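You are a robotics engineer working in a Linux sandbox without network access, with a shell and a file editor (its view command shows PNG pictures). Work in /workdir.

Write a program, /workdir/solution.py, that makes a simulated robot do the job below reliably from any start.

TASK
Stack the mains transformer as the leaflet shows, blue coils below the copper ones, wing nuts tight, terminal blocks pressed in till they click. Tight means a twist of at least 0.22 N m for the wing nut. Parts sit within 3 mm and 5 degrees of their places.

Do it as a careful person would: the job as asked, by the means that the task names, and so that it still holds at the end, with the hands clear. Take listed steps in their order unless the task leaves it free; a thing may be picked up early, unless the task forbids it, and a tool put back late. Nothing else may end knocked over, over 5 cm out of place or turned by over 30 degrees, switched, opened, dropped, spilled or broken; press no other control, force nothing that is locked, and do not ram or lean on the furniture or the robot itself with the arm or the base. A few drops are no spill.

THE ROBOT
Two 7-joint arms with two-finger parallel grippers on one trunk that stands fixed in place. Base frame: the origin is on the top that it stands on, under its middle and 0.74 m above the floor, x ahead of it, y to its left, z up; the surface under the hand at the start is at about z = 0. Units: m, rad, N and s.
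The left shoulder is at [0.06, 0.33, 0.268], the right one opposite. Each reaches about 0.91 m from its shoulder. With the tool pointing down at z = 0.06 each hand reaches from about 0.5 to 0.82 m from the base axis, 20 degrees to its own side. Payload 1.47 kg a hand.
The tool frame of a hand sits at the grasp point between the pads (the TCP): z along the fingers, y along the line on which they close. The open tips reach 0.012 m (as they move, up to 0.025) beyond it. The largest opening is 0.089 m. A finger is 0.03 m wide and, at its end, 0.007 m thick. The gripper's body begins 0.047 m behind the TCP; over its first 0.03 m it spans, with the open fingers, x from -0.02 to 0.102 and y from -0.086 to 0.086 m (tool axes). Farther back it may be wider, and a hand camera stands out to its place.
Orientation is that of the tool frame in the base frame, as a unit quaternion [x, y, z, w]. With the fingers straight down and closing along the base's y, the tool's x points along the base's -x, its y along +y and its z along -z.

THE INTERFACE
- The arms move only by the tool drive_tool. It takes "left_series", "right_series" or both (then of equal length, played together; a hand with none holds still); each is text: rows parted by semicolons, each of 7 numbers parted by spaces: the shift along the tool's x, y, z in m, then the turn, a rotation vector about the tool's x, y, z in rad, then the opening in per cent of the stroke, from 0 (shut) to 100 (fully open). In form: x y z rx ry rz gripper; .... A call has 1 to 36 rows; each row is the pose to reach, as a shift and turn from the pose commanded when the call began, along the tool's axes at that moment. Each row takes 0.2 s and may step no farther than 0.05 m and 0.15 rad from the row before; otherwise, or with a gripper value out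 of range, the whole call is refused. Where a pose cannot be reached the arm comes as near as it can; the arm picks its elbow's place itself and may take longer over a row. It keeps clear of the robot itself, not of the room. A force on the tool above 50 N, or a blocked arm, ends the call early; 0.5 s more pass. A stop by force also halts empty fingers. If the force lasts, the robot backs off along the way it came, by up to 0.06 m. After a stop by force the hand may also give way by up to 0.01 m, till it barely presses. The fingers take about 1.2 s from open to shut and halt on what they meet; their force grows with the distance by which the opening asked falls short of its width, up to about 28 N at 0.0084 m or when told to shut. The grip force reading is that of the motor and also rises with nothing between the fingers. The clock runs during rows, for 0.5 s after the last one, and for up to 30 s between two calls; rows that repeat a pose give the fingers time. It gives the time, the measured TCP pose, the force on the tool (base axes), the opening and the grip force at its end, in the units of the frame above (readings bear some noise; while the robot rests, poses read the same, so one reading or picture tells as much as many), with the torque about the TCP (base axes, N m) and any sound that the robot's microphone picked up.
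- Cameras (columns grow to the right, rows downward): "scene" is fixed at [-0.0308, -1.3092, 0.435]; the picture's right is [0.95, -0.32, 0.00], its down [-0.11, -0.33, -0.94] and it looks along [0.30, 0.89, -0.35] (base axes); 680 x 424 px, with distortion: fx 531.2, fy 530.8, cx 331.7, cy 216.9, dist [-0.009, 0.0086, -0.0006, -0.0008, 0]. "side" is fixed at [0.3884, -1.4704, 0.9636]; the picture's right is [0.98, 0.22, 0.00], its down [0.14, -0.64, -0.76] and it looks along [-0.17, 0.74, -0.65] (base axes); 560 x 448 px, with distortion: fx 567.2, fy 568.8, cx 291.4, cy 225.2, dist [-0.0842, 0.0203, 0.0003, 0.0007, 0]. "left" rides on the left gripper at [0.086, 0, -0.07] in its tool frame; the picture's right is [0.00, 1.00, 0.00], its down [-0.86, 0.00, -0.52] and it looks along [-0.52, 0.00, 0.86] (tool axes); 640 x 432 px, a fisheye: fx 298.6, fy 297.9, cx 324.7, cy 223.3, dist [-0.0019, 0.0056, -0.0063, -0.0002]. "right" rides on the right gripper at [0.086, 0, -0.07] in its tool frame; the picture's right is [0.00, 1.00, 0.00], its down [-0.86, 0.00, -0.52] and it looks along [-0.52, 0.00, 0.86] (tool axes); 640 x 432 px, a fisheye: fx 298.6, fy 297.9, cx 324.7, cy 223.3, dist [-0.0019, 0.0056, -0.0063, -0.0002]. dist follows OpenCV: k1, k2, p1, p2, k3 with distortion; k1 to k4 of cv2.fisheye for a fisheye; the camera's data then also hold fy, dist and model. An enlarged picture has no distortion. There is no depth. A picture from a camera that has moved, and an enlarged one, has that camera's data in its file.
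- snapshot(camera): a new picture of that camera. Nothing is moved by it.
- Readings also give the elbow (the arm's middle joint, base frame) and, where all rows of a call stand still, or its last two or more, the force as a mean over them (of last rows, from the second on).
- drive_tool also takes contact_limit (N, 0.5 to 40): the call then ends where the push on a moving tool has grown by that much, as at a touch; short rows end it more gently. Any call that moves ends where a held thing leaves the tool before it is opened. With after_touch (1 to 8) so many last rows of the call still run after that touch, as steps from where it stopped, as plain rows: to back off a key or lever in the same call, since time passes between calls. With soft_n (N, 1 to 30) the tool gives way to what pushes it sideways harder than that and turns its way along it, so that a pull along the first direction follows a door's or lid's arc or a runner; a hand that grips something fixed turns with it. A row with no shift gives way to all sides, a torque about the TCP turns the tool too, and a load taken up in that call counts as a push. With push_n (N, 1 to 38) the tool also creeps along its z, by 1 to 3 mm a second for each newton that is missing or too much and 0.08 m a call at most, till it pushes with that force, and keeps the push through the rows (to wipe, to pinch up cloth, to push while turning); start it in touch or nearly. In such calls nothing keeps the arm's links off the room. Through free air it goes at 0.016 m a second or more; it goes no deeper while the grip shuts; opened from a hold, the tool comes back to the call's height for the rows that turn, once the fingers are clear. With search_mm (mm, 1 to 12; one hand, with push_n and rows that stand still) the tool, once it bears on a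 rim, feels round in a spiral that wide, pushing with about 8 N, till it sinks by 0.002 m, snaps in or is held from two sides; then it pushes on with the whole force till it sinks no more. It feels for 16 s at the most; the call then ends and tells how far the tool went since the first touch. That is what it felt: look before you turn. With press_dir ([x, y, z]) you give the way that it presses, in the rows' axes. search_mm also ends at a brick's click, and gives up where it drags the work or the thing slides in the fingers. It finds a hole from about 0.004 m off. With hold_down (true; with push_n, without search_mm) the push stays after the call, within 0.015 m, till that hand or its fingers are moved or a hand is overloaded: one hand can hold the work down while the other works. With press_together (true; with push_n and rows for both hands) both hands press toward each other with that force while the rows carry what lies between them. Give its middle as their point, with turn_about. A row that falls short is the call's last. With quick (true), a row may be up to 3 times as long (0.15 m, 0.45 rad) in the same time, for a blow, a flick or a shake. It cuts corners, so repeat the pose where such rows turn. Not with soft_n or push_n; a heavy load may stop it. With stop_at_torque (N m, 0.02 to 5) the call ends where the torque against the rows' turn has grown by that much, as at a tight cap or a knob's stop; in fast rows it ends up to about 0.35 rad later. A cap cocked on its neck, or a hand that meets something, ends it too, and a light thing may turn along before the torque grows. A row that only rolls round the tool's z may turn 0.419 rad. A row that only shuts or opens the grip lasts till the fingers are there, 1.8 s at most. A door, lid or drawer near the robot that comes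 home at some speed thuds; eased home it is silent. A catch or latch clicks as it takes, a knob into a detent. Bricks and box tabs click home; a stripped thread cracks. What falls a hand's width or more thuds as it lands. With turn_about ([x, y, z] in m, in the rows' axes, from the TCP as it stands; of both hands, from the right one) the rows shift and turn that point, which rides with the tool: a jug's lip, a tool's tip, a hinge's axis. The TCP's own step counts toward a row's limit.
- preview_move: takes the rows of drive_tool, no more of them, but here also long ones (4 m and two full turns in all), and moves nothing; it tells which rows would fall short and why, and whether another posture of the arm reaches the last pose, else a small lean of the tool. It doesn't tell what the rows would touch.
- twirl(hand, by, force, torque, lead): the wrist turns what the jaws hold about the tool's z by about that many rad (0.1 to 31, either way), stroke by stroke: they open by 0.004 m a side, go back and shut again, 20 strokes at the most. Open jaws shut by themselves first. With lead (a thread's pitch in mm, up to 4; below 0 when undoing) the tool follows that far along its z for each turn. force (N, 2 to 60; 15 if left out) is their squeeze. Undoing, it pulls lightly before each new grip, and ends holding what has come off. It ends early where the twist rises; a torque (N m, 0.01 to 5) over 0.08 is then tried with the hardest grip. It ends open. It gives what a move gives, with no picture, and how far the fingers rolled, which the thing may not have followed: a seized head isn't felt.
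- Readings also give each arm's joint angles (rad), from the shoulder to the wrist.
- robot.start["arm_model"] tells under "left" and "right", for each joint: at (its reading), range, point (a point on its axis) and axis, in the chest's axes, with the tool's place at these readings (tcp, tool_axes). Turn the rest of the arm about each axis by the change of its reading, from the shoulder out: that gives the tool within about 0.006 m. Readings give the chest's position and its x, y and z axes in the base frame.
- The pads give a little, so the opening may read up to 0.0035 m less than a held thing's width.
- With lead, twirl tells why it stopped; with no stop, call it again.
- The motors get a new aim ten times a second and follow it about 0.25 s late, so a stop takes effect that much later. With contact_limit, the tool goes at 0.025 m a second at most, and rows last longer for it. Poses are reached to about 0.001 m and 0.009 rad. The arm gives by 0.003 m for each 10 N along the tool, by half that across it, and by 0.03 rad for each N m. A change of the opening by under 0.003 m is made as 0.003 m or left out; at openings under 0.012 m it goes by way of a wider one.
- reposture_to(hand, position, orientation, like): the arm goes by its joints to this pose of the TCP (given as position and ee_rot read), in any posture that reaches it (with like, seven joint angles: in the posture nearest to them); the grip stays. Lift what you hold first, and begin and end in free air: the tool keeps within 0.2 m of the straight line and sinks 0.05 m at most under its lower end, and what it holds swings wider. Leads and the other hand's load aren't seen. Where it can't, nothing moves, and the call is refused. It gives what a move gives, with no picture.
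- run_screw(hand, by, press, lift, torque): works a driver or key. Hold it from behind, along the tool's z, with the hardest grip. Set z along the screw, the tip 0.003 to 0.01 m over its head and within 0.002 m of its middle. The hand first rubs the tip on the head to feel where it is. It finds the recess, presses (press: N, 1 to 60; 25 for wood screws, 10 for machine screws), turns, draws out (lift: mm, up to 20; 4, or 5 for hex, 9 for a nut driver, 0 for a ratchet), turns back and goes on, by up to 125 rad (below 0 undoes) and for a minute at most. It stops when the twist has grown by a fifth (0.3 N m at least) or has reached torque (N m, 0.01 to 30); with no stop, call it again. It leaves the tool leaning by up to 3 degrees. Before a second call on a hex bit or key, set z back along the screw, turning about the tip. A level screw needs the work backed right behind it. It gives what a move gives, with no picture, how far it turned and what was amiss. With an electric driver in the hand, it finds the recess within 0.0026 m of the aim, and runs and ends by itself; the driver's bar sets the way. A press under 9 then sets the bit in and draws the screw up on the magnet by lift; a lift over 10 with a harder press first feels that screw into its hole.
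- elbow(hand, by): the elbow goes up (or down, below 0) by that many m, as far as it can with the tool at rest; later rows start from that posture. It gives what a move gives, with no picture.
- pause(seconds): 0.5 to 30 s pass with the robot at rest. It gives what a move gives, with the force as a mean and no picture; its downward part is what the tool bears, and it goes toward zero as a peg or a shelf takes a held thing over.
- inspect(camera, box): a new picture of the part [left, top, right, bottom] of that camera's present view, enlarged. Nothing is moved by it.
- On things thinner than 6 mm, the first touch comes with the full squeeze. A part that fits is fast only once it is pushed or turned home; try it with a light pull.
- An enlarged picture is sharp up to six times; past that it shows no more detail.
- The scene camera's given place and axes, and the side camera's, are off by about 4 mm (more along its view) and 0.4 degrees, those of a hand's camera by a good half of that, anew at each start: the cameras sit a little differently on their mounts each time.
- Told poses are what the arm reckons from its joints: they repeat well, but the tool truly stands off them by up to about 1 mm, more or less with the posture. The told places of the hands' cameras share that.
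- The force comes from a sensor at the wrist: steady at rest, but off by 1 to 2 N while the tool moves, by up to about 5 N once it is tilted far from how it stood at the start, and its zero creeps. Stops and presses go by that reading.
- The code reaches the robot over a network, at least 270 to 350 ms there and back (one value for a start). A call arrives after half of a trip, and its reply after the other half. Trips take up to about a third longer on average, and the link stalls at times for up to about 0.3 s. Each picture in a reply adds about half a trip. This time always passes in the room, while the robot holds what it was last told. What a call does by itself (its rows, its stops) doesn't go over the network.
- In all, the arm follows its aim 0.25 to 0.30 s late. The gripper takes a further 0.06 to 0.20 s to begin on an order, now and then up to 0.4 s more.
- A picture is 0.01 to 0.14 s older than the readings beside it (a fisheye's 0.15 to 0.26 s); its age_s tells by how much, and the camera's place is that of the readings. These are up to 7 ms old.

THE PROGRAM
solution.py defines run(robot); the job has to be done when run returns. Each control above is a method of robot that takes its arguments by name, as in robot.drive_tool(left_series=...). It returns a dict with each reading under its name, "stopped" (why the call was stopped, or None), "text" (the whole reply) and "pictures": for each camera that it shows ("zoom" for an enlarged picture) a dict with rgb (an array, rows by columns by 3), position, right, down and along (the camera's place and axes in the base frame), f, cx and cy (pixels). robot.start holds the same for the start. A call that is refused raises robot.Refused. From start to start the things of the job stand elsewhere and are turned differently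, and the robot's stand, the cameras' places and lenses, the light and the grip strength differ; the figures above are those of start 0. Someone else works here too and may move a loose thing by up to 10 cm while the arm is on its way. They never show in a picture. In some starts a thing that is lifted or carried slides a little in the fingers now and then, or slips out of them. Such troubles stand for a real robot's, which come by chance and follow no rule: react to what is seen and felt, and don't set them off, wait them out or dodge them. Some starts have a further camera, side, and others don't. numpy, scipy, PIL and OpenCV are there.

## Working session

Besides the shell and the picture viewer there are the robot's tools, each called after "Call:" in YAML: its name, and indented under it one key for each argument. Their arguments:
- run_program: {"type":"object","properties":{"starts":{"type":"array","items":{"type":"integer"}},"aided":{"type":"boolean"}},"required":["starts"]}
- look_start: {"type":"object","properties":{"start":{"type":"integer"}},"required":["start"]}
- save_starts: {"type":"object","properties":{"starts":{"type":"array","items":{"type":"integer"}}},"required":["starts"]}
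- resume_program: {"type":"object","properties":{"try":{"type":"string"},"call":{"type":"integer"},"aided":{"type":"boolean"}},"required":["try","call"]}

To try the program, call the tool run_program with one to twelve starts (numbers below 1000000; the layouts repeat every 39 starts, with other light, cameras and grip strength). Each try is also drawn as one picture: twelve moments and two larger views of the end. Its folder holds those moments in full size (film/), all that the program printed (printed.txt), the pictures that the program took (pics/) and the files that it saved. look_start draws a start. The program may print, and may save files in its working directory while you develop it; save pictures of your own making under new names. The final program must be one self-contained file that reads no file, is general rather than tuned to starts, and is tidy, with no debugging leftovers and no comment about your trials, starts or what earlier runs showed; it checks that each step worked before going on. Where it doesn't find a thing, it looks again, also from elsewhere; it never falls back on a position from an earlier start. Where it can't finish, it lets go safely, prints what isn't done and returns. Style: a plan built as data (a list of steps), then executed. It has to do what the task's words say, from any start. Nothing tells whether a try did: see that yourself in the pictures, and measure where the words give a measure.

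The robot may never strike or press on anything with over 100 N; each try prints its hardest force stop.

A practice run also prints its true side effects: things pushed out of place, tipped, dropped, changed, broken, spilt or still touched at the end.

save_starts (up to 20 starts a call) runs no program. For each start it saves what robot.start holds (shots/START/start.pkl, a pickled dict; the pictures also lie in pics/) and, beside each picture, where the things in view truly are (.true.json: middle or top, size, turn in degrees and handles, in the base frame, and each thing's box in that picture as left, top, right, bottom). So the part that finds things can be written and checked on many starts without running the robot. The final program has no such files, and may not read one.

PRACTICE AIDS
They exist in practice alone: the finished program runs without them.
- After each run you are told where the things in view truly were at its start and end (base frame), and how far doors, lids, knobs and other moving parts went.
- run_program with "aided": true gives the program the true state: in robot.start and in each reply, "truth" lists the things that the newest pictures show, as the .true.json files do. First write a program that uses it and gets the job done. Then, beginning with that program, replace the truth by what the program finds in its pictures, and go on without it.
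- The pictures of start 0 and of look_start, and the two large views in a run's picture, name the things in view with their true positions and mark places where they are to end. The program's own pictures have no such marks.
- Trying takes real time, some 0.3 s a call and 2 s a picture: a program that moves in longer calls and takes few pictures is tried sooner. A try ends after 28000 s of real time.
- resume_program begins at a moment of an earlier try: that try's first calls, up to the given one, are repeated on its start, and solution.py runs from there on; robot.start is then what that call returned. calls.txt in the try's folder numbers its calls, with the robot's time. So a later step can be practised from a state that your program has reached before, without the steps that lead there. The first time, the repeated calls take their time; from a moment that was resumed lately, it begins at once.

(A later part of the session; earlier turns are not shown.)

```bash
cd /workdir && cat src/g_worker.py src/h_plan.py
```

```text
# ---------------------------------------------------------------- working with the hands

FAINT_SUPPORT, KNOWN_SUPPORT, SEEN_SUPPORT, GOOD_SUPPORT = 0.33, 0.45, 0.6, 0.8
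SIDE_STEP, HOVER = 45 * MM, 12 * MM
NEAR_BY, FROM_AFAR = 0.21, 0.32      # heights of the tool for looking round a point
ON_STUD = np.array([0.5 * MM, 0.5 * MM, 3 * MM, 0.01, 0.01, 0.1])
PITCH, WINGS_BELOW_TCP, WING_ROOM = 1.25 * MM, 28.2 * MM, 48 * MM
STROKE_END, FAST_ROLL, TIGHT = 1.3, 0.4, 0.36
NUT_DOWN, STROKES_A_NUT = (BAR_TOP + 3 + 10.5) * MM, 36
CLICK_PUSH, LEGS_A_PART = 26, 24
TRIFLES = ("nut", "terminal", "washer", "spacer")       # light enough to be knocked aside by a falling part
SHALLOW_GRIP = 0.6      # for a grip that costs more, the finger tips feel for the floor
STANDING = np.array([1.5 * MM, 1.5 * MM, 0.7 * MM, 0.003, 0.003, 0.02])
FEELERS = MM * np.array([(0, 0), (1, 0), (-1, 0), (0, 1), (0, -1), (1.2, 1.2), (-1.2, 1.2), (-1.2, -1.2), (1.2, -1.2)])
# Hand, place of the TCP and heading for pictures of the bench; the second round looks from elsewhere.
SURVEYS = [[("left", 0.33, 0.17, 0), ("left", 0.36, 0.4, 0), ("right", 0.33, -0.8, 0), ("right", 0.33, -0.55, 0),
            ("right", 0.36, -0.3, 0), ("right", 0.33, -0.05, 0)],
           [("right", x, y, heading) for x, heading in ((0.22, -QUARTER), (0.42, QUARTER))
            for y in (-0.68, -0.48, -0.15, 0.02)]
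           + [("left", x, y, heading) for x, heading in ((0.22, -QUARTER), (0.42, QUARTER)) for y in (0.15, 0.5)]]
TILES = list(itertools.product((-0.05, 0.19, 0.45), (-0.39, -0.13, 0.13, 0.39)))     # to search, with y from the core


class Worker:
    def __init__(self, robot):
        self.robot, self.bench = robot, Bench()
        self.hands = {name: Hand(robot, name) for name in ("right", "left")}
        self.planner = Planner(self.bench, list(self.hands.values()))
        self.parked = set()

    # ---- getting about

    def travel(self, hand, pose, onward=()):
        for other in self.hands.values():
            if other is not hand:
                self.park(other)
        self.swing(hand, pose, onward)

    def swing(self, hand, pose, onward=()):
        """Goes to the pose, in a posture from which the poses onward can be reached too."""
        self.parked.discard(hand)
        if np.linalg.norm(to_twist(inverse(hand.pose) @ pose) * (1, 1, 1, 0.1, 0.1, 0.1)) < 12 * MM:
            return hand.follow([pose])
        hand.lift_elbow()
        for straighten in (False, True):
            if straighten:
                self.straighten(hand, pose)
            path = self.planner.path(hand, pose, onward)
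            if path:
                with contextlib.suppress(OutOfReach):
                    hand.follow(path)
                    return hand.lift_elbow(0.3) if self.planner.forearm_room(hand) < 10 * MM else None
        raise OutOfReach(f"the {hand.name} arm finds no way there")

    def straighten(self, hand, goal):
        """Rises, and goes by the joints to a plain posture high up on the way to the goal."""
        first, last = polar(np.array([hand.pose, goal]) @ shift(z=-WRIST), hand.arm.base)
        hops = np.linspace(first, last, 2 + int(abs(last - first)[1] / 1.1))
        plain = np.array([from_polar((np.clip(radius, 0.32, 0.42), bearing, 0.4, 0, 0), hand.arm.base)
                          for radius, bearing in hops[:, :2]])
        plain[-1] = plain[-1] @ turn(Z, np.clip(last[3], -2.4, 2.4))
        for height in (0.24, 0.36):
            with contextlib.suppress(OutOfReach):
                hand.follow([shift(*(plain[0] - hand.aim)[:2, 3] * (height > 0.3) / 2, max(height - hand.aim[2, 3], 0))
                             @ hand.aim])
        for pose in plain:
            if hand.pose[2, 3] < HIGH_UP or not hand.reposture(pose):
                hand.follow(self.planner.retreat(hand, pose))
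                if hand.pose[2, 3] > HIGH_UP:
                    hand.reposture(pose)

    def park(self, hand):
        if hand not in self.parked:
            self.swing(hand, from_polar((0.34, math.copysign(1.2, hand.arm.base[1]), 0.36, 0, 0), hand.arm.base))
            self.parked.add(hand)

    # ---- looking

    def survey(self, stations):
        pictures = []
        for name, x, y, heading in stations:
            if self.bench.area[1] - 0.15 < y < self.bench.area[3] + 0.15:
                with contextlib.suppress(Trouble):
                    self.travel(self.hands[name], tool_pose((x, y, 0.38), heading, 0.26))
                    pictures.append(self.hands[name].snapshot())
        return pictures

    def find_kinds(self, kinds, pictures):
        """Finds the core and the things of the kinds, adding rounds of pictures until none is missing."""
        bench = self.bench
        bench.things = bench.of_kind("robot")
        for count, stations in enumerate(SURVEYS, 1):
            if len(pictures) < count:
                pictures.append(self.survey(stations))
            views = sum(pictures[:count], [])
            if (bench.of_kind("core") or bench.find_core(views)) and bench.find_kit(kinds, views):
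                break
        if not bench.of_kind("core"):
            raise GiveUp("the core is not to be seen")

    def find_everything(self):
        """Finds the large things, fits the cameras' mounts on them, and then finds all things anew."""
        pictures = []
        self.find_kinds(LANDMARKS, pictures)
        for hand in self.hands.values():
            self.calibrate(hand)
        self.find_kinds(KIT, pictures)

    def look_round(self, hand, point, height, size):
        """Enlarged pictures of a point from several sides, with the tool about so high above the bench."""
        radius, bearing = polar(shift(*point), hand.arm.base)[:2]
        middle = from_polar((np.clip(radius, 0.22, 0.62 - 0.4 * height), bearing, height, 0, 0), hand.arm.base)[:3, 3]
        poses = np.array([tool_pose(middle + lift * UP, bearing - twist, lean) @ shift(0.3 * (height - NEAR_BY))
                          for twist, lean, lift in ((-2.0, 0, 0), (-0.7, 0.45, 0), (0.6, 0, 0.1), (1.9, -0.15, 0))])
        pictures, hand.asked = [], STROKE
        for pose in poses[self.planner.are_free(hand, poses)]:
            with contextlib.suppress(Trouble):
                self.travel(hand, pose)
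                pictures.append(hand.zoom(point, size))
        return pictures

    def look_about(self, point, height, size):
        """Such pictures by the hand that is at ease there, and by the other one if that gets too few."""
        pictures = []
        for hand in self.planner.hands_for(shift(*point)):
            if len(pictures) < 3:
                self.calibrate(hand)
                more = self.look_round(hand, point, height, size)
                pictures = more + pictures * (len(more) < 3)
        return pictures

    def calibrate(self, hand):
        """Fits the camera's mount to views of one thing from several sides."""
        def remoteness(thing):
            return abs(polar(thing.pose, hand.arm.base)[0] - 0.42)

        things = [thing for thing in self.bench.besides(*self.bench.fitted)
                  if thing.kind in ("core", *LANDMARKS) and remoteness(thing) < 0.17]
        for thing in sorted(things, key=lambda thing: remoteness(thing) - 2 * thing.shape.radius)[:2]:
            if hand.calibrated:
                break
            others = self.bench.besides(thing)
            pictures = self.look_round(hand, thing.pose[:3, 3] + 0.03 * UP, NEAR_BY, 2.2 * thing.shape.radius + 0.02)
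            if len(pictures) > 2:
                pose = fit_mount(thing, pictures, others)
                hand.calibrated = min(support(thing.shape, pose, [each], others) for each in pictures) > SEEN_SUPPORT
                thing.pose, hand.mount_error = (pose, hand.mount_error) if hand.calibrated else (thing.pose, np.eye(4))

    def measure(self, thing, pictures, play, spans, least=SEEN_SUPPORT):
        """Fits the thing anew, and tells whether the pictures bear it out."""
        shape, others, step = thing.shape, self.bench.besides(thing), max(1.2 * MM, spans[X] / 25)
        starts = [thing.pose, sweep(shape, thing.pose, pictures, others, spans, step)]
        poses = [refine(shape, start, pictures, others, play, reach=1.25 * step) for start in starts]
        scores = [support(shape, pose, pictures, others) for pose in poses]
        best = int(scores[1] > scores[0] + 0.02)
        thing.score = scores[best]
        if thing.score > least:
            thing.pose = poses[best]
        return thing.score > least

    def look_at(self, hand, thing):
        """Measures a thing that lies free from close by, and tells whether it is there."""
        picture = hand.zoom(thing.pose[:3, 3], 2 * thing.shape.radius + 0.03)
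        shape, expected = thing.shape, thing.pose
        shows_heading = len(shape.alike) < 24 or abs(expected[2, Z]) < 0.9
        for span, angle in ((7 * MM, 0.12), (16 * MM, 0.5)):
            fits = []
            for thing.pose in similar_poses(shape, expected):
                self.measure(thing, [picture], ON_TOP, (span, span, 0, 0, 0, angle * shows_heading))
                fits.append((thing.score - 0.1 * bool(fits), thing.pose))
            thing.score, thing.pose = max(fits, key=lambda fit: fit[0])
            if thing.score > GOOD_SUPPORT:
                break
        return thing.score > (FAINT_SUPPORT if thing.sure else SEEN_SUPPORT)

    def look_wide(self, place):
        return self.look_about(np.array([*place[:2, 3], 0.03]), FROM_AFAR, 0.4)

    def clues(self, kind, near):
        """Rounds of guesses worth a closer look: round the pose near, all over the bench, and the faint ones."""
        bench, faint = self.bench, []
        core = bench.of_kind("core")[0]
        tiles = [shift(x, bench.room.pose[1, 3] + y) for x, y in TILES]
        for count, place in enumerate([near, *sorted(tiles, key=lambda tile: gap_between(tile, near))]):
            pictures = self.look_wide(place)
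            if len(pictures) > 1:
                if not count and gap_between(near, core.pose) < 0.12:
                    with contextlib.suppress(Moved):
                        self.measure_holder(core, pictures)
                guesses = [guess for guess in bench.guesses(kind, place, pictures) if bench.covers(guess.pose)]
                plain = [guess for rank, guess in enumerate(guesses[:4])
                         if guess.score > (KNOWN_SUPPORT if count else 0.1 * rank)]
                faint += guesses[len(plain):]
                yield plain
        yield distinct(faint)[:10]

    def look_closely(self, kind, guess):
        """The best fit of a thing near the guess. What lies beside it may have been knocked, and is fitted anew."""
        shape, bench = SHAPES[kind], self.bench
        pictures = self.look_about(guess[:3, 3], max(NEAR_BY, guess[2, 3] + 0.12), 2 * shape.radius + 0.07)
        if len(pictures) < 2:
            return Thing(kind, guess)
        for other in bench.besides(*bench.fitted):
            if other.kind in TRIFLES and gap_between(other.pose, guess) < shape.radius + other.shape.radius:
                self.measure(other, pictures, ON_TOP, (12 * MM, 12 * MM, 0, 0, 0, 0.7))
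        return bench.locate(kind, guess, pictures)

    def seek(self, kind, near):
        """Finds one more thing of the kind, and makes sure of it from close by."""
        best = Thing(kind, near)
        for guesses in self.clues(kind, near):
            for guess in guesses:
                best = max(best, self.look_closely(kind, guess.pose), key=lambda each: each.score)
                if best.score > 0.85 * best.shape.crisp:
                    break
            if best.score > 0.7 * best.shape.crisp:
                break
        if best.score < FAINT_SUPPORT:
            raise GiveUp(f"a {kind} is nowhere to be seen")
        best.sure = True
        self.bench.things.append(best)
        return best

    def find_again(self, thing):
        self.bench.things.remove(thing)
        return self.seek(thing.kind, thing.pose)

    def measure_load(self, hand):
        """Fits the load in the fingers, and tells whether it is seen there."""
        thing, gripped = hand.load, hand.pose @ hand.gripped
        picture = hand.zoom(gripped[:3, 3], 2 * thing.shape.radius + 0.02)
        pose, score, slid = fit_load(thing.shape, gripped, picture, self.bench.besides(thing))
        if score > SEEN_SUPPORT:
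            thing.pose, hand.in_hand = pose, inverse(hand.pose) @ pose
            hand.gripped = hand.in_hand if slid else hand.gripped
        return score > SEEN_SUPPORT

    def measure_holder(self, holder, pictures, widest=15 * MM):
        """Fits what a part goes onto. It stands level, but each arm sees it a little differently."""
        fitted, before = self.bench.fitted, holder.pose
        level = fitted[holder].pose[2, 3] if holder in fitted else 0.0
        holder.pose = shift(*before[:2, 3], level) @ turn(Z, math.atan2(before[1, 0], before[0, 0]))
        if not any(self.measure(holder, pictures, STANDING, (span, span, 0, 0, 0, 6 * span), least)
                   for span, least in ((3.6 * MM, SEEN_SUPPORT), (widest, KNOWN_SUPPORT))):
            raise Moved(f"the {holder.kind} is not seen where it was")
        for thing, seat in fitted.items():
            if seat.holder is holder:
                thing.pose = holder.pose @ inverse(before) @ thing.pose

    # ---- taking and putting

    def take(self, leg):
        thing, hand, width, planned, way = leg.thing, leg.hand, leg.grip.width, leg.start, way_up(leg.start)
        hand.asked = width + 2 * FINGER_ROOM
        self.travel(hand, raised(planned, LOOK_HEIGHT, way), [raised(planned, LOOK_HEIGHT / 2, way), planned])
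        if not self.look_at(hand, thing):
            raise Lost(f"the {thing.kind} is not where it was")
        grasp = leg.start
        if gap_between(grasp, planned) > 7 * MM or angle_between(grasp, planned) > 0.12:
            raise Replan(f"the {thing.kind} lies a little differently")
        thing.sure = False
        hand.follow([raised(grasp, 45 * MM, way)])
        short = hand.lower(raised(grasp, 4 * MM, way), 3, 3 * MM, way) + 4 * MM
        if short < 6 * MM:
            sunk_tips = moved_balls(raised(grasp, -3 * MM, way), tip_balls(width))
            on_floor = clearance(sunk_tips, self.bench.obstacles(hand, thing)) < -1.5 * MM
            feel = 4 * MM * (leg.grip.cost > SHALLOW_GRIP and on_floor)
            short = hand.lower(raised(grasp, -feel, way), 2, 1 * MM - feel / 8, way) - feel
        if short > 2.5 * MM:
            hand.follow([raised(grasp, LOOK_HEIGHT, way)])
            raise Blocked(f"the fingers met something beside the {thing.kind}")
        hand.empty = max(width - 7 * MM, EMPTY) if not leg.grip.rough else EMPTY
        hand.set_fingers(max(hand.empty - 5 * MM, 0))
        if hand.opening < hand.empty or abs(hand.opening - width + 1 * MM) > 2.5 * MM and not leg.grip.rough:
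            hand.set_fingers(width + 2 * FINGER_ROOM)
< truncated lines 276-337 >
...the {hand.load.kind} is not seen in the fingers")
            if holder:
                picture, others = self.seat_picture(leg), self.bench.besides(holder)
                if len(picture.visible_edges(holder.shape, holder.pose, others)) > 40 and (
                        support(holder.shape, holder.pose, [picture], others) < 0.2):
                    raise Moved(f"the {holder.kind} has moved")
                self.measure_holder(holder, [*leg.views, picture])
            change = to_twist(inverse(expected) @ inverse(seat.place) @ hand.load.pose)
            if np.linalg.norm(change * (1, 1, 1, 0.03, 0.03, 0.03)) < 1.2 * MM:
                return

    def enter(self, hand, seat):
        """Starts the load over or into its holder, feeling round where it bears on the rim."""
        started = max(seat.rise - 6 * MM, hand.load.shape.dip)
        for x, y in FEELERS:
            tool = shift(x, y) @ seat.place @ inverse(hand.in_hand)
            if x or y:
                hand.follow([raised(tool, seat.rise + 2 * MM)])
            if hand.sink(raised(tool, started), 6, 1 * MM) < 1.7 * MM:
                return tool
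        hand.rise(LOOK_HEIGHT / 2)
        raise Trouble(f"the {hand.load.kind} does not fit onto the {seat.holder.kind}")

    def put(self, leg):
        """Lowers the load into its seat. Where the finger tips touch first, it is let go from there."""
        hand, seat, thing = leg.hand, leg.seat, leg.thing
        self.align(leg)
        tool = self.enter(hand, seat) if seat.rise > 6 * MM else seat.place @ inverse(hand.in_hand)
        if seat.rise > 12 * MM or not seat.holder:
            hand.sink(raised(tool, 5 * MM), 7, 4 * MM)
        short = hand.sink(raised(tool, -1.5 * MM), 3, 1 * MM) - 1.5 * MM
        tips = moved_balls(tool, tip_balls(hand.opening))
        overhang = max(floor_of(thing.shape, seat.place) - (tips[:, 2] - tips[:, 3]).min(), 0)
        if seat.holder and short > 3 * MM + overhang * (not thing.shape.spins):
            raise Trouble(f"the {thing.kind} stops short of its seat")
        self.let_go(leg)
        if not (leg.last and thing.shape.spins):
            if not self.look_at(hand, thing) or leg.last and not seat.holds(thing):
                raise Lost(f"the {thing.kind} is not seen where it was put")

    @staticmethod
    def let_go(leg):
        hand = leg.hand
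        hand.load, leg.thing.pose = None, leg.seat.settled(leg.thing.shape)
        width = max(leg.grip.width, hand.opening)
        hand.set_fingers(width + 2 * LET_GO_ROOM)
        hand.rise(leg.seat.rise + LOOK_HEIGHT / 2)
        hand.set_fingers(width + 4 * FINGER_ROOM)

    @staticmethod
    def free(hand):
        """Opens the fingers that have lost their load, and lifts them clear of what they may have closed on."""
        if hand.load:
            hand.load = None
            hand.set_fingers(max(hand.opening + 2 * LET_GO_ROOM, hand.empty + 2 * FINGER_ROOM))
            with contextlib.suppress(Blocked, OutOfReach):
                hand.rise(np.clip(STUD_TOP * MM + 0.03 - hand.pose[2, 3], 2 * MM, LOOK_HEIGHT))

    def tighten(self, nut, seat, snug=False):
        """Runs a nut down with the hand that is at ease there; if that is hindered, the hands take turns."""
        for hand in self.planner.hands_for(seat.place) * 2:
            try:
                self.calibrate(hand)
                return self.run_down(hand, nut, seat, snug)
            except (Blocked, OutOfReach) as trouble:
                print(f"{trouble}; trying again")
                hand.set_fingers(WING_ROOM)
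        raise GiveUp("no hand can turn the nut")

    def run_down(self, hand, nut, seat, snug):
        """Turns a nut by its wings, half a turn at a time, until it is down and bears the twist."""
        bearing = polar(seat.place, hand.arm.base)[1]
        hand.asked = WING_ROOM
        self.travel(hand, raised(self.over_wings(nut, nut.pose[:3, 3], bearing), LOOK_HEIGHT / 2))
        self.measure_nut(hand, nut, seat)
        axis, tight = nut.pose[:3, 3], False
        for stroke in range(STROKES_A_NUT):
            starting = not self.has_caught(nut, seat)
            grasp = self.over_wings(nut, axis, bearing)
            hand.follow([shift(*grasp[:3, 3] - hand.aim[:3, 3]) @ hand.aim])
            hand.roll(axis, wrapped(heading_of(hand.aim) - bearing) - wrapped(heading_of(grasp) - bearing), FAST_ROLL)
            hand.set_fingers(0)
            angle, sunk = wrapped(heading_of(grasp) - bearing) + STROKE_END, 0.0
            if starting:
                snug = hand.roll(axis, angle, FAST_ROLL, push_n=4 + min(stroke // 3, 5), stop_at_torque=0.15)
            elif not snug:
                sunk = PITCH * angle / (2 * math.pi)
                snug = hand.roll(axis, angle, FAST_ROLL, sunk, stop_at_torque=0.12)
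            if snug and nut.pose[2, 3] > NUT_DOWN + 2.5 * MM:
                hand.roll(axis, wrapped(heading_of(hand.aim) - bearing) - STROKE_END, FAST_ROLL / 2)
            elif snug:
                tight = self.twist(hand, axis)
            nut.pose = shift(*axis[:2], nut.pose[2, 3] - sunk * (not snug)) @ turn(Z, heading_of(hand.pose))
            force = hand.force
            hand.set_fingers(WING_ROOM)
            axis = axis + 0.1 * MM * (force - hand.force)
            if starting or snug or stroke % 3 == 0:
                self.measure_nut(hand, nut, seat)
            if tight:
                break
            snug = False
        hand.rise(LOOK_HEIGHT / 2)
        if not tight:
            raise GiveUp("the nut does not come tight")

    @staticmethod
    def has_caught(nut, seat):
        """Whether the nut has sunk far enough to be on the thread."""
        return nut.pose[2, 3] < seat.place[2, 3] - 1.2 * PITCH

    @staticmethod
    def twist(hand, axis):
        """Turns on in small steps, and tells whether the twist has come up to TIGHT."""
        for _ in range(12):
            hand.roll(axis, 0.08, 0.04)
            if hand.torque[Z] > TIGHT:
                return True
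        return False

    @staticmethod
    def over_wings(nut, axis, bearing):
        """The tool pose for pinching the wings' faces that leaves the wrist most room to turn on."""
        ahead = (math.atan2(nut.pose[1, 0], nut.pose[0, 0]) - bearing + STROKE_END - 0.5) % math.pi + 0.5
        return tool_pose((*axis[:2], nut.pose[2, 3] + WINGS_BELOW_TCP), bearing - STROKE_END + ahead)

    def measure_nut(self, hand, nut, seat):
        """Fits the nut on its stud; as its wings may lie in any direction, that is searched if need be."""
        picture = hand.zoom(nut.pose[:3, 3], 0.06)
        least = KNOWN_SUPPORT if self.has_caught(nut, seat) else SEEN_SUPPORT
        seen = (self.measure(nut, [picture], ON_STUD, (0, 0, 3.6 * MM, 0, 0, 0.3))
                or self.measure(nut, [picture], ON_STUD, (2.4 * MM, 2.4 * MM, 6 * MM, 0, 0, QUARTER), least))
        if not seen or gap_between(nut.pose, seat.place) > 4 * MM:
            hand.rise(LOOK_HEIGHT / 2)
            raise Lost("the nut is not on its stud")

    def plug(self, leg):
        """Feels the terminal's pegs into their holes and presses until it clicks."""
        hand, seat, thing = leg.hand, leg.seat, leg.thing
        self.align(leg)
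        hand.heard = ""
        hand.lower(seat.place @ inverse(hand.in_hand), 2, 0.5 * MM)
        hand.drive([hand.aim] * 3, push_n=CLICK_PUSH, search_mm=4)
        if not hand.clicked:
            if not self.measure_load(hand) or np.linalg.norm((thing.pose - seat.place)[:3, 3]) > 3.5 * MM:
                raise Trouble("the terminal's pegs did not find their holes")
        self.let_go(leg)
        if not hand.clicked:
            above = tool_pose(seat.place[:3, 3], heading_of(hand.pose)) @ shift(z=-tip_reach(0) - 9 * MM)
            hand.asked = 0
            hand.follow([raised(above, 25 * MM), raised(above, 10 * MM)])
            hand.lower(above, 3, 1 * MM)
            hand.drive([hand.aim] * 8, push_n=CLICK_PUSH + 6)
            hand.rise(LOOK_HEIGHT / 2)
        if not hand.clicked:
            raise Trouble("the terminal did not click")

    # ---- a step from start to end

    def deliver(self, leg, finish):
        """Brings the load into the leg's seat, or else sets it down for a new grip; tells whether it is fitted."""
        hand = leg.hand
        for attempt in range(5):
            try:
                if attempt:
                    self.view_holder(leg)
                else:
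                    hand.rise(40 * MM)
                (finish if leg.last else Worker.put)(self, leg)
                return leg.last
            except Trouble as trouble:
                if isinstance(trouble, (Lost, GiveUp)) or not hand.load:
                    raise
                print(f"{trouble}; trying again")
                depth = (leg.seat.place - hand.load.pose)[2, 3] + leg.seat.rise
                if gap_between(hand.load.pose, leg.seat.place) < 0.02:
                    with contextlib.suppress(Blocked, OutOfReach):
                        hand.rise(max(depth + LOOK_HEIGHT / 2, 2 * MM))
                if attempt or isinstance(trouble, (Blocked, OutOfReach)):
                    self.planner.failed += [(hand, leg.end)] * 2
                    leg = self.planner.way_out(leg)
        raise GiveUp(f"the {hand.load.kind} cannot be set down")

    def put_right(self, views):
        """Looks at the parts that merely stand on the stack, and puts back one that has been nudged."""
        for thing, seat in list(self.bench.fitted.items()):
            if not seat.rise:
                seen = self.measure(thing, views, STANDING, (7 * MM, 7 * MM, 0, 0, 0, 0.15))
                if not (seen and seat.holds(thing)):
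                    del self.bench.fitted[thing]
                    if not seen:
                        self.find_again(thing)
                    self.fit(thing.kind, seat, Worker.put)
                    raise Replan(f"the {thing.kind} had to be put right")

    def fit(self, kind, seat, finish):
        """Brings a part of the kind to the seat, with stops on the way where needed."""
        bench = self.bench
        loose = bench.loose(kind) or [self.seek(kind, seat.place)]
        thing = min(loose, key=lambda each: gap_between(each.pose, seat.place))
        for _ in range(LEGS_A_PART):
            try:
                if finish is Worker.plug or not seat.holds(thing):
                    leg = self.planner.first_leg(thing, seat)
                    target = leg.end
                    self.calibrate(leg.hand)
                    self.view_holder(leg)
                    if leg.last and kind == "bar":
                        self.put_right(leg.views)
                    target = leg.start
                    if not leg.grip.width:
                        self.drag(leg)
                        thing = self.find_again(thing)
                        continue
                    self.take(leg)
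                    if not self.deliver(leg, finish):
                        continue
                if thing.shape.spins:
                    self.tighten(thing, seat)
                break
            except Lost as trouble:
                print(f"{trouble}; looking for it")
                for hand in self.hands.values():
                    self.free(hand)
                thing = self.find_again(thing)
            except Trouble as trouble:
                if isinstance(trouble, GiveUp) or leg.hand.load:
                    raise
                print(f"{trouble}; trying again")
                hands = [leg.hand] if isinstance(trouble, OutOfReach) else self.hands.values()
                self.planner.failed += [(hand, target) for hand in hands] * trouble.weight
                if isinstance(trouble, Moved):
                    with contextlib.suppress(Moved):
                        self.measure_holder(leg.seat.holder, self.look_wide(leg.seat.holder.pose), 0.11)
        else:
            raise GiveUp(f"the {kind} did not get to its place")
        bench.fitted[thing] = seat

    def retighten(self):
        """Tries the nuts again, since tightening one may ease the other."""
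        for nut, seat in self.bench.fitted.items():
            if nut.kind == "nut":
                try:
                    self.tighten(nut, seat, snug=True)
                except Lost as trouble:
                    print(f"{trouble}; looking for the core")
                    self.measure_holder(seat.holder, self.look_wide(seat.holder.pose), 0.11)
                    self.tighten(nut, seat, snug=True)

    def withdraw(self):
        """Sets down what is still held, and takes the hands out of the way."""
        for hand in self.hands.values():
            with contextlib.suppress(Trouble, self.robot.Refused):
                if hand.load:
                    hand.lower(raised(hand.aim, -hand.load.pose[2, 3]), 3, 4 * MM)
                    hand.load = None
                    hand.set_fingers(hand.opening + 2 * FINGER_ROOM)
                    hand.rise(LOOK_HEIGHT)
            with contextlib.suppress(Trouble, self.robot.Refused):
                self.park(hand)


# ---------------------------------------------------------------- the leaflet's steps

@dataclass
class Fit:
    """Bring a part to its seat."""
    kind: str
    x: float            # the part's middle along its holder (mm)
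    z: float            # and its height (mm)
    rise: float         # how far it is lowered over its leg or stud (mm)
    finish: callable = Worker.put
    holder: str = "core"
    leans: tuple = LEANS

    def __call__(self, worker):
        holder = worker.bench.of_kind(self.holder)[0]
        worker.fit(self.kind, Seat(shift(self.x * MM, 0, self.z * MM), holder, self.rise * MM, self.leans), self.finish)


def pair(kind, x, bottom, height, over):
    return [(kind, Fit(kind, side * x, bottom + height / 2, over - bottom)) for side in (1, -1)]


PLAN = [
    ("finding the parts", Worker.find_everything),
    *pair("spacer", LEG, PLATE_TOP, 6, LEG_TOP),
    *pair("blue coil", LEG, PLATE_TOP + 6, 28, LEG_TOP),
    *pair("spacer", LEG, PLATE_TOP + 34, 6, LEG_TOP),
    *pair("copper coil", LEG, PLATE_TOP + 40, 28, LEG_TOP),
    ("yoke", Fit("yoke", 0, LEG_TOP + 12, 0)),
    *pair("sleeve", STUD, COLLAR_TOP, 94, STUD_TOP),
    ("bar", Fit("bar", 0, BAR_TOP - 4, STUD_TOP - BAR_TOP + 8)),
    *pair("washer", STUD, BAR_TOP, 3, STUD_TOP),
    *(("nut", Fit("nut", side * STUD, STUD_TOP + 6.3, 4.2, leans=(LEANS[0], math.radians(76)))) for side in (1, -1)),
    ("tightening the nuts", Worker.retighten),
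    *(("terminal", Fit("terminal", side * SOCKET, 4 + 8, 7, Worker.plug, "bar", (0, 0))) for side in (1, -1)),
]


def run(robot):
    worker, done = Worker(robot), 0
    try:
        for _, step in PLAN:
            step(worker)
            done += 1
    except Exception as trouble:      # whatever stops the work, the hands must still let go and come clear
        print(f"Stopped: {trouble}. Not done: {', '.join(name for name, _ in PLAN[done:])}.")
    worker.withdraw()
```

```bash
cd /workdir && cat src/f_planner.py
```

```text
# ---------------------------------------------------------------- choosing grips and routes

LEANS = (math.radians(-32), math.radians(62))
FINGER_ROOM, LET_GO_ROOM = 6 * MM, 3 * MM       # between a pad and the part, going in and coming out
PAD_HALF_WIDTH, TIP_THICKNESS, TIP_CLEAR = 15.5 * MM, 7 * MM, 0.7 * MM
ASLANT = 0.17                                   # how far the closing axis may be off the level
LOOK_HEIGHT, CARRY_HEIGHT, HIGH_UP = 70 * MM, 70 * MM, 0.25
EXTRA_LEG, GOOD_ROUTE, BAD_ROUTE = 1.5, 2.0, 11.0
ALL_ROUND = list(itertools.product(np.arange(24) * math.pi / 12, np.radians(np.arange(-30, 61, 15))))


@dataclass(eq=False)
class Grip:
    tool: np.ndarray        # in the part's frame
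    width: float            # 0 for shut tips that only bear on the part
    cost: float
    rough: bool = False     # whether the part may well shift as the fingers close


@dataclass(eq=False)
class Seat:
    """Where a part is to go. It is lowered the last rise over or into the holder."""
    pose: np.ndarray        # in the frame of the holder, or of the base if there is none
    holder: Thing = None
    rise: float = 0.0
    leans: tuple = LEANS

    @property
    def place(self):
        return self.holder.pose @ self.pose if self.holder else self.pose

    def settled(self, shape):
        """How a part lies once it is let go here; one that can roll will."""
        if self.holder:
            return self.place
        return max(similar_poses(shape, levelled(shape, self.place, 0)), key=lambda each: round(abs(each[2, X]), 2))

    def holds(self, thing):
        """Whether the thing sits in the seat, or is so nearly on a leg or stud that it cannot be elsewhere."""
        miss = (thing.pose - self.place)[:3, 3]
        if thing.shape.spins:
            return np.hypot(*miss[:2]) < 4 * MM and -11 * MM < miss[Z] < 3 * MM and thing.pose[2, Z] > 0.99
        askew = min(angle_between(thing.pose, self.place @ same) for same in thing.shape.alike)
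        sideways, turned = (4 * MM, 0.15) if self.rise else (2 * MM, 0.05)
        return np.linalg.norm(miss / (sideways, sideways, 3 * MM)) < 1 and askew < turned


@dataclass(eq=False)
class Leg:
    """One carry of a part, from where it lies to a seat."""
    thing: Thing
    hand: Hand
    grip: Grip
    seat: Seat
    last: bool
    views: list = ()        # pictures of the seat's holder
    taken_at: np.ndarray = None

    @property
    def start(self):
        return self.thing.pose @ self.grip.tool

    @property
    def end(self):
        return self.seat.place @ self.grip.tool


def best_cover(patch, floors):
    """Where the middle of the pads' tip goes (tool x, z) for both pads to cover the patch, clear of the floors."""
    tips = np.dstack(np.meshgrid(np.arange(-16, 16.1, 1), np.arange(-8, 16.1, 0.25))).reshape(-1, 2) * MM
    tips += patch[:, ::2].mean(0)
    for down, depth in floors:
        tips = tips[tips @ down + PAD_HALF_WIDTH * abs(down[0]) <= depth + 1e-6]
    if not len(tips):
        return None, 0.0
    offset = patch[:, ::2] - tips[:, None]
    inside = np.clip(np.minimum(PAD_HALF_WIDTH - abs(offset[..., 0]), -offset[..., 1]) / (3.5 * MM), 0, 1)
    cover = np.min([inside[:, side * (patch[:, Y] - patch[:, Y].mean()) > -1 * MM].mean(1) for side in (1, -1)], 0)
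    best = np.argmax(cover - 2 * abs(tips[:, 0] - patch[:, X].mean()) - tips[:, 1])
    return tips[best], float(cover[best])


@functools.cache
def grips_of(kind):
    """All ways to hold a part with the closing axis about level and the tips clear of what it lies on."""
    shape, grips = SHAPES[kind], {}
    for faces, sign, angle in ((faces, *way) for faces in shape.pinches
                               for way in itertools.product((1, -1), faces.angles)):
        axis, ahead = sign * faces.axis, np.eye(3)[Z if abs(faces.axis[Z]) < 0.5 else Y]
        frame = make_pose(np.stack([np.cross(axis, ahead), axis, ahead], 1), (0, 0, 0)) @ turn(Y, angle)
        lying = [side @ frame for side in undersides(shape)]
        floors = [(-pose[2, :3:2], pose[2, 3] - abs(pose[2, Y]) * (faces.width / 2 + TIP_THICKNESS) + dip)
                  for pose in lying if abs(pose[2, Y]) < ASLANT and LEANS[0] < lean_of(pose) < LEANS[1]
                  for dip in {-TIP_CLEAR, shape.dip or -TIP_CLEAR}]
        for from_and_to in itertools.combinations_with_replacement(floors, 2):
            tip, cover = best_cover(to_local(frame, faces.patch), from_and_to)
            if cover > shape.least_cover:
                tool = frame @ shift(tip[0], 0, tip[1] - tip_reach(faces.width))
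                if spares(kind, tool, faces.width):
                    grips[np.round(tool, 5).tobytes()] = Grip(tool, faces.width, 2.5 * (1 - cover) + faces.cost)
    return list(grips.values())


def spares(kind, tool, width):
    """Whether the open hand keeps clear of the part."""
    return clearance(moved_balls(tool, hand_balls(width + 2 * FINGER_ROOM)), [Thing(kind, np.eye(4))]) > 2 * MM


def rough_grips(thing, shallow):
    """Pinches from all round on whatever lies between the pads, with the tips that far above the part's
    lowest point. They serve only to move it out of a corner."""
    grips = []
    points = skin_of(thing.shape, thing.pose)
    depth = thing.pose[2, 3] - points[:, Z].min() - shallow
    for heading, lean in ALL_ROUND:
        frame = tool_pose(thing.pose[:3, 3], heading, lean)
        local = to_local(frame, points)
        local = local[np.linalg.norm(local, axis=1) < 0.06]
        tip, cover = best_cover(local, [(-frame[2, :3:2], depth)])
        if cover > 0.08:
            across = local[(abs(local[:, X] - tip[0]) < PAD_HALF_WIDTH) & (local[:, Z] < tip[1] + 2 * MM), Y]
            width = 2 * MM * math.ceil(np.ptp(across) / (2 * MM))
            middle = (across.min() + across.max()) / 2
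            tool = inverse(thing.pose) @ frame @ shift(tip[0], middle, tip[1] - tip_reach(width))
            if width < STROKE - 2 * FINGER_ROOM and spares(thing.kind, tool, width):
                grips.append(Grip(tool, width, 2.5 * (1 - cover), True))
    narrowest = min((grip.width for grip in grips), default=0)
    return [replace(grip, cost=grip.cost + min(14 * (grip.width / narrowest - 1), 6)) for grip in grips]


def touches(thing):
    """Ways for the shut finger tips to bear on top of a part, so as to slide it."""
    middle = to_world(thing.pose, np.average(thing.shape.inner, 0, thing.shape.bulk))
    top = (*middle[:2], skin_of(thing.shape, thing.pose)[:, Z].max())
    tools = [tool_pose(top, heading, lean) @ shift(PAD_HALF_WIDTH * np.sign(lean), 0, -tip_reach(0))
             for heading, lean in ALL_ROUND]
    return [Grip(inverse(thing.pose) @ tool, 0.0, 0.0, True) for tool in tools]


class Planner:
    """Finds the hand, the grip and the stops by which a part gets to its seat."""

    def __init__(self, bench, hands):
        self.bench, self.hands = bench, hands
        self.failed = []        # hands and the tool poses at which they had no luck
        self.corners = []       # places from which parts had to be moved first

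    def tool_costs(self, hand, tools, width, thing, pose, rise, placing):
        """What speaks against working at the tool poses, coming down from above (inf: impossible)."""
        joints, costs = hand.arm.solve_many(tools)
        for other, tool in self.failed:
            if other is hand:
                costs += 2 * (np.linalg.norm((tools - tool)[:, :3] * (0.1, 0.1, 0.1, 1), axis=(1, 2)) < 0.045)
        good = np.flatnonzero(np.isfinite(costs))
        if len(good):
            tools, top = tools[good], rise + (LOOK_HEIGHT / 2 if placing else LOOK_HEIGHT)
            obstacles, floor = self.bench.obstacles(hand, thing), floor_of(thing.shape, pose) + 1.5 * MM
            room, way = LET_GO_ROOM if placing else FINGER_ROOM, np.c_[way_up(tools), np.zeros(len(tools))][:, None]
            balls = moved_balls(tools, np.vstack([tip_balls(width), hand_balls(width + 2 * room)]))
            balls = np.hstack([balls, hand.arm.link_balls(joints[good])]) + thing.shape.dip * placing * way
            under = clearance(balls, obstacles, below=floor)
            beside = np.min([clearance(balls + height * way, obstacles, above=floor)
                             for height in np.linspace(0, top, 2 + int(top / 0.025))], 0)
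            squeeze = np.maximum(-0.6 * MM - under, 1.5 * MM - beside)
            costs[good] += (0.5 * hand.arm.solve_many(raised(tools, top, way[:, 0, :3]))[1]
                            + 1.8 * abs(lean_of(tools)) + 2 * abs(tools[:, 2, Y])
                            + np.clip(1 - beside / (12 * MM), 0, 1) + (squeeze > 0) * (6 + squeeze / MM))
            costs[good[squeeze > (0 if placing else 2 * MM)]] = np.inf
        return costs

    def costs(self, thing, poses, placing, rise=0.0, allowed=LEANS, grips=None):
        """Costs by pose, hand and grip of taking the thing from, or putting it in, each of the poses."""
        grips = grips or grips_of(thing.kind)
        widths = np.array([grip.width for grip in grips])
        tools = np.array(poses)[:, None] @ np.array([grip.tool for grip in grips])
        leans = lean_of(tools)
        usable = ((abs(tools[..., 2, Y]) < ASLANT + slant_of(thing.shape, poses[-1]))
                  & (leans > allowed[0] - 0.03) & (leans < allowed[1] + 0.03))
        costs = np.full((len(self.hands), *usable.shape), np.inf)
        for width in set(widths[usable.any(0)]):
            chosen = usable & (widths == width)
            first, back = alike_among(tools[chosen], 0.2 * MM)
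            for k, hand in enumerate(self.hands):
                costs[k, chosen] = self.tool_costs(hand, tools[chosen][first], width, thing, poses[0], rise,
                                                   placing)[back]
        return costs.swapaxes(0, 1) + [grip.cost / 2 for grip in grips]

    def stops(self, thing, seat, sides):
        """Groups of seats in which the thing could wait for another grip, the likeliest first."""
        groups = []
        for board in self.bench.of_kind("board") if thing.kind == "terminal" else []:
            for side in (1, -1):
                slot = shift(0, side * 35 * MM, BOARD_TOP + 8 * MM)
                if clearance(np.r_[(board.pose @ slot)[:3, 3], 0.02][None], self.bench.besides(board, thing)) > 0:
                    groups.append([Seat(slot @ turn(Z, angle), board, 7 * MM) for angle in (0, math.pi)])
        halfway = (thing.pose[:2, 3] + 2 * seat.place[:2, 3]) / 3
        for spot in itertools.islice(self.bench.free_spots(thing, halfway), 12):
            groups.append([Seat(spot @ turn(Z, k * math.pi / 6) @ side) for side in sides for k in range(12)])
        shunned = self.corners + [tool for _, tool in self.failed]
        return sorted(groups, key=lambda group: sum(gap_between(group[0].place, pose) < 0.08 for pose in shunned))

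    def leg(self, thing, costs, seat, last):
        hand, grip = np.unravel_index(costs.argmin(), costs.shape)
        return Leg(thing, self.hands[hand], grips_of(thing.kind)[grip], seat, last)

    def first_leg(self, thing, seat):
        """The first leg of the cheapest route, of up to four legs, from where the thing is to the seat."""
        start = self.costs(thing, [thing.pose], False)[0]
        seats = [replace(seat, pose=seat.pose @ same)
                 for same in (symmetries(12) if thing.shape.spins else thing.shape.alike)]
        ends = self.costs(thing, [each.place for each in seats], True, seat.rise, seat.leans)
        if np.isinf(ends).all():
            raise GiveUp(f"no hand can reach the {thing.kind}'s place")
        direct = (start + ends).min((1, 2))
        best, leg = direct.min(), self.leg(thing, start + ends[direct.argmin()], seats[direct.argmin()], True)
        stops, puts, takes = [], ends[:0], ends[:0]
        for count, group in enumerate(self.stops(thing, seat, standing_poses(thing.shape))):
            if best < GOOD_ROUTE + 1.5 * count or np.isinf(start).all():
                break
            stops += group
            puts = np.vstack([puts, self.costs(thing, [stop.place for stop in group], True, group[0].rise)])
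            takes = np.vstack([takes, self.costs(thing, [stop.settled(thing.shape) for stop in group], False)])
            onward = ends.min(0)        # by hand and grip, from holding the thing to its seat
            for _ in range(3):
                by_stop = puts + EXTRA_LEG + (takes + onward).min((1, 2), keepdims=True)
                onward = np.minimum(onward, by_stop.min(0))
            routes = (start + by_stop).min((1, 2))
            if routes.min() < best:
                index = routes.argmin()
                best, leg = routes[index], self.leg(thing, start + by_stop[index], stops[index], False)
        with contextlib.suppress(Lost):
            taking = start[self.hands.index(leg.hand), grips_of(thing.kind).index(leg.grip)]
            if np.isinf(best) or best > BAD_ROUTE and taking > BAD_ROUTE / 2:
                return self.out_of_corner(thing, seat)
        if np.isinf(best):
            raise Lost(f"no hand can take the {thing.kind} as it seems to lie")
        return leg

    def out_of_corner(self, thing, seat):
        """A leg that gets the thing into the open, by sliding it or with any grip that gets at it."""
        self.corners.append(thing.pose)
        height = 2 * (thing.pose[2, 3] - lowest_of(thing.shape, thing.pose))
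        rough = [rough_grips(thing, TIP_CLEAR + share * height) for share in (0, 0.3, 0.55)]
        options = [(grips, self.costs(thing, [thing.pose], False, grips=grips)[0])
                   for grips in (grips_of(thing.kind), touches(thing), *rough) if grips]
        for grips, start in sorted(options, key=lambda option: option[1].min() + 2 * option[0][0].rough):
            with contextlib.suppress(GiveUp):
                if grips[0].width:
                    return self.to_stop(thing, thing.pose, seat, grips, start)
                return self.slide(thing, grips, start)
        raise Lost(f"no hand gets at the {thing.kind}")

    def slide(self, thing, grips, start):
        """A leg that slides the thing to where it can be taken, and pushes nothing else on the way."""
        skin = np.pad(skin_of(thing.shape, np.eye(4)), ((0, 0), (0, 1)))
        others, floor = [*self.bench.besides(thing), self.bench.room], floor_of(thing.shape, thing.pose) + 1.5 * MM
        tracks = np.array([[shift(*turn(Z, k * math.pi / 8)[:2, X] * way) @ thing.pose for way in np.linspace(0, far, 9)]
                           for k in range(16) for far in (0.035, 0.07)])
        rooms = clearance(moved_balls(tracks, skin), others, above=floor)
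        free = (rooms.min(1) > min(rooms[0, 0], 2 * MM) - 0.5 * MM) & [self.bench.covers(end) for end in tracks[:, -1]]
        if free.any() and np.isfinite(start).any():
            middles, ends = tracks[free, 4], tracks[free, -1]
            again = np.minimum(self.costs(thing, ends, False).min((1, 2)), BAD_ROUTE) - rooms[free, -1] / (15 * MM)
            on_the_way = np.maximum(*(self.costs(thing, poses, False, grips=grips) for poses in (middles, ends)))
            costs = start + on_the_way / 2 + again[:, None, None]
            end, hand, grip = np.unravel_index(costs.argmin(), costs.shape)
            if np.isfinite(costs.min()):
                return Leg(thing, self.hands[hand], grips[grip], Seat(ends[end]), False)
        raise GiveUp(f"the {thing.kind} cannot be slid away")

    def to_stop(self, thing, taken_at, seat, grips, start):
        """A leg that just sets the thing down elsewhere; start has the costs by hand and grip of holding it."""
        as_taken = make_pose(taken_at[:3, :3], (0, 0, taken_at[2, 3] - lowest_of(thing.shape, taken_at)))
        sides = [*standing_poses(thing.shape) * (not grips[0].rough), as_taken]
        legs = []
        for group in self.stops(thing, seat, sides) if np.isfinite(start).any() else []:
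            costs = start + self.costs(thing, [stop.place for stop in group], True, group[0].rise, grips=grips)
            if np.isfinite(costs.min()):
                again = self.costs(thing, [stop.settled(thing.shape) for stop in group], False).min((1, 2))
                costs += np.minimum(again, BAD_ROUTE)[:, None, None]
                stop, hand, grip = np.unravel_index(costs.argmin(), costs.shape)
                legs.append((costs.min() + 0.3 * len(legs),
                             Leg(thing, self.hands[hand], grips[grip], group[stop], False, taken_at=taken_at)))
                if costs.min() - start.min() < GOOD_ROUTE + 1.5 * len(legs):
                    break
        if not legs:
            raise GiveUp(f"there is no way to set the {thing.kind} down elsewhere")
        return min(legs, key=lambda entry: entry[0])[1]

    def way_out(self, leg):
        """A leg that sets the hand's load down with the grip that it has."""
        start = np.array([[0 if hand is leg.hand else np.inf] for hand in self.hands])
        return self.to_stop(leg.thing, leg.taken_at, leg.seat, [leg.grip], start)

    def hands_for(self, place):
        """The hands, first the one that is more at ease pointing straight down on the place."""
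        def cost(hand):
            radius, bearing = polar(place, hand.arm.base)[:2]
            tools = np.array([raised(tool_pose(place[:3, 3], bearing), height) for height in (0.02, 0.07)])
            return min(hand.arm.solve(tools)[1].sum(), 9 + radius) - 0.5 * hand.calibrated
        return sorted(self.hands, key=cost)

    def are_free(self, hand, poses):
        """For each pose, whether the hand can be there, clear of all things."""
        joints, costs = hand.arm.solve(poses)
        balls = np.hstack([moved_balls(poses, hand.balls()), hand.arm.link_balls(joints)])
        return np.isfinite(costs) & (clearance(balls, self.bench.obstacles(hand, hand.load)) > 2 * MM)

    def forearm_room(self, hand):
        """How far the forearm, held as it is now, would be from all things once the hand has come down."""
        balls = hand.arm.link_balls(hand.joints[None])[0] - (0, 0, LOOK_HEIGHT, 0)
        return clearance(balls, self.bench.besides(hand.load)[1:])

    def retreat(self, hand, goal):
        """A way to one side and up, for a hand that cannot simply rise; the side toward the goal comes first."""
        start, ahead = hand.aim, math.atan2(*(goal - hand.aim)[1::-1, 3])
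        upright = tool_pose(start[:3, 3], heading_of(start))
        for step, angle, pose in itertools.product((0.08, 0.16), (0, 0.9, -0.9, 1.8, -1.8, math.pi), (start, upright)):
            aside = shift(step * math.cos(ahead + angle), step * math.sin(ahead + angle)) @ pose
            poses = between(start, aside) + between(aside, raised(aside, max(HIGH_UP + 0.03 - aside[2, 3], 0.02)))
            if self.are_free(hand, np.array(poses)).all() and hand.would_reach(poses):
                return poses
        return []

    def path(self, hand, end, onward=()):
        """A swing of the wrist round the arm's base, high enough above all things, to the end pose."""
        balls, obstacles = hand.balls(), self.bench.obstacles(hand, hand.load)
        paths = []
        for bulge in (0.0, -0.08, 0.08, -0.16, 0.16, -0.28):
            poses = hand.arc_to(end, bulge)
            count, shares = len(poses), np.linspace(0, 1, len(poses))
            spread = moved_balls(poses, balls)
            lowest = (spread[..., 2] - spread[..., 3]).min(1)
            lifts = np.maximum(CARRY_HEIGHT - lowest, 0) if count > 3 else np.zeros(count)
            margins = np.clip(np.minimum(shares, 1 - shares) * count * 6 * MM, 1 * MM, 18 * MM)
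            for _ in range(16):
                spread = moved_balls(np.array([raised(*pair) for pair in zip(poses, lifts)]), balls)
                blocked = clearance(spread, obstacles) < margins
                lifts += 0.02 * blocked
                if not blocked.any():
                    break
            heights = np.pad(poses[:, 2, 3] + lifts, 1, mode="edge")
            poses[:, 2, 3] = np.max([heights[:-2], heights[1:-1], heights[2:]], 0)
            joints, costs = hand.arm.solve(poses[1:])
            if not blocked.any() and clearance(hand.arm.link_balls(joints), obstacles[:-1]).min() > 0:
                paths.append((min(costs.max(), 9) + 10 * lifts.max() + 2 * abs(bulge), [*poses, end]))
                if paths[-1][0] < 1.2:
                    break
        for _, poses in sorted(paths, key=lambda entry: entry[0]):
            if hand.would_reach([*poses, *onward]):
                return poses
        return None
```

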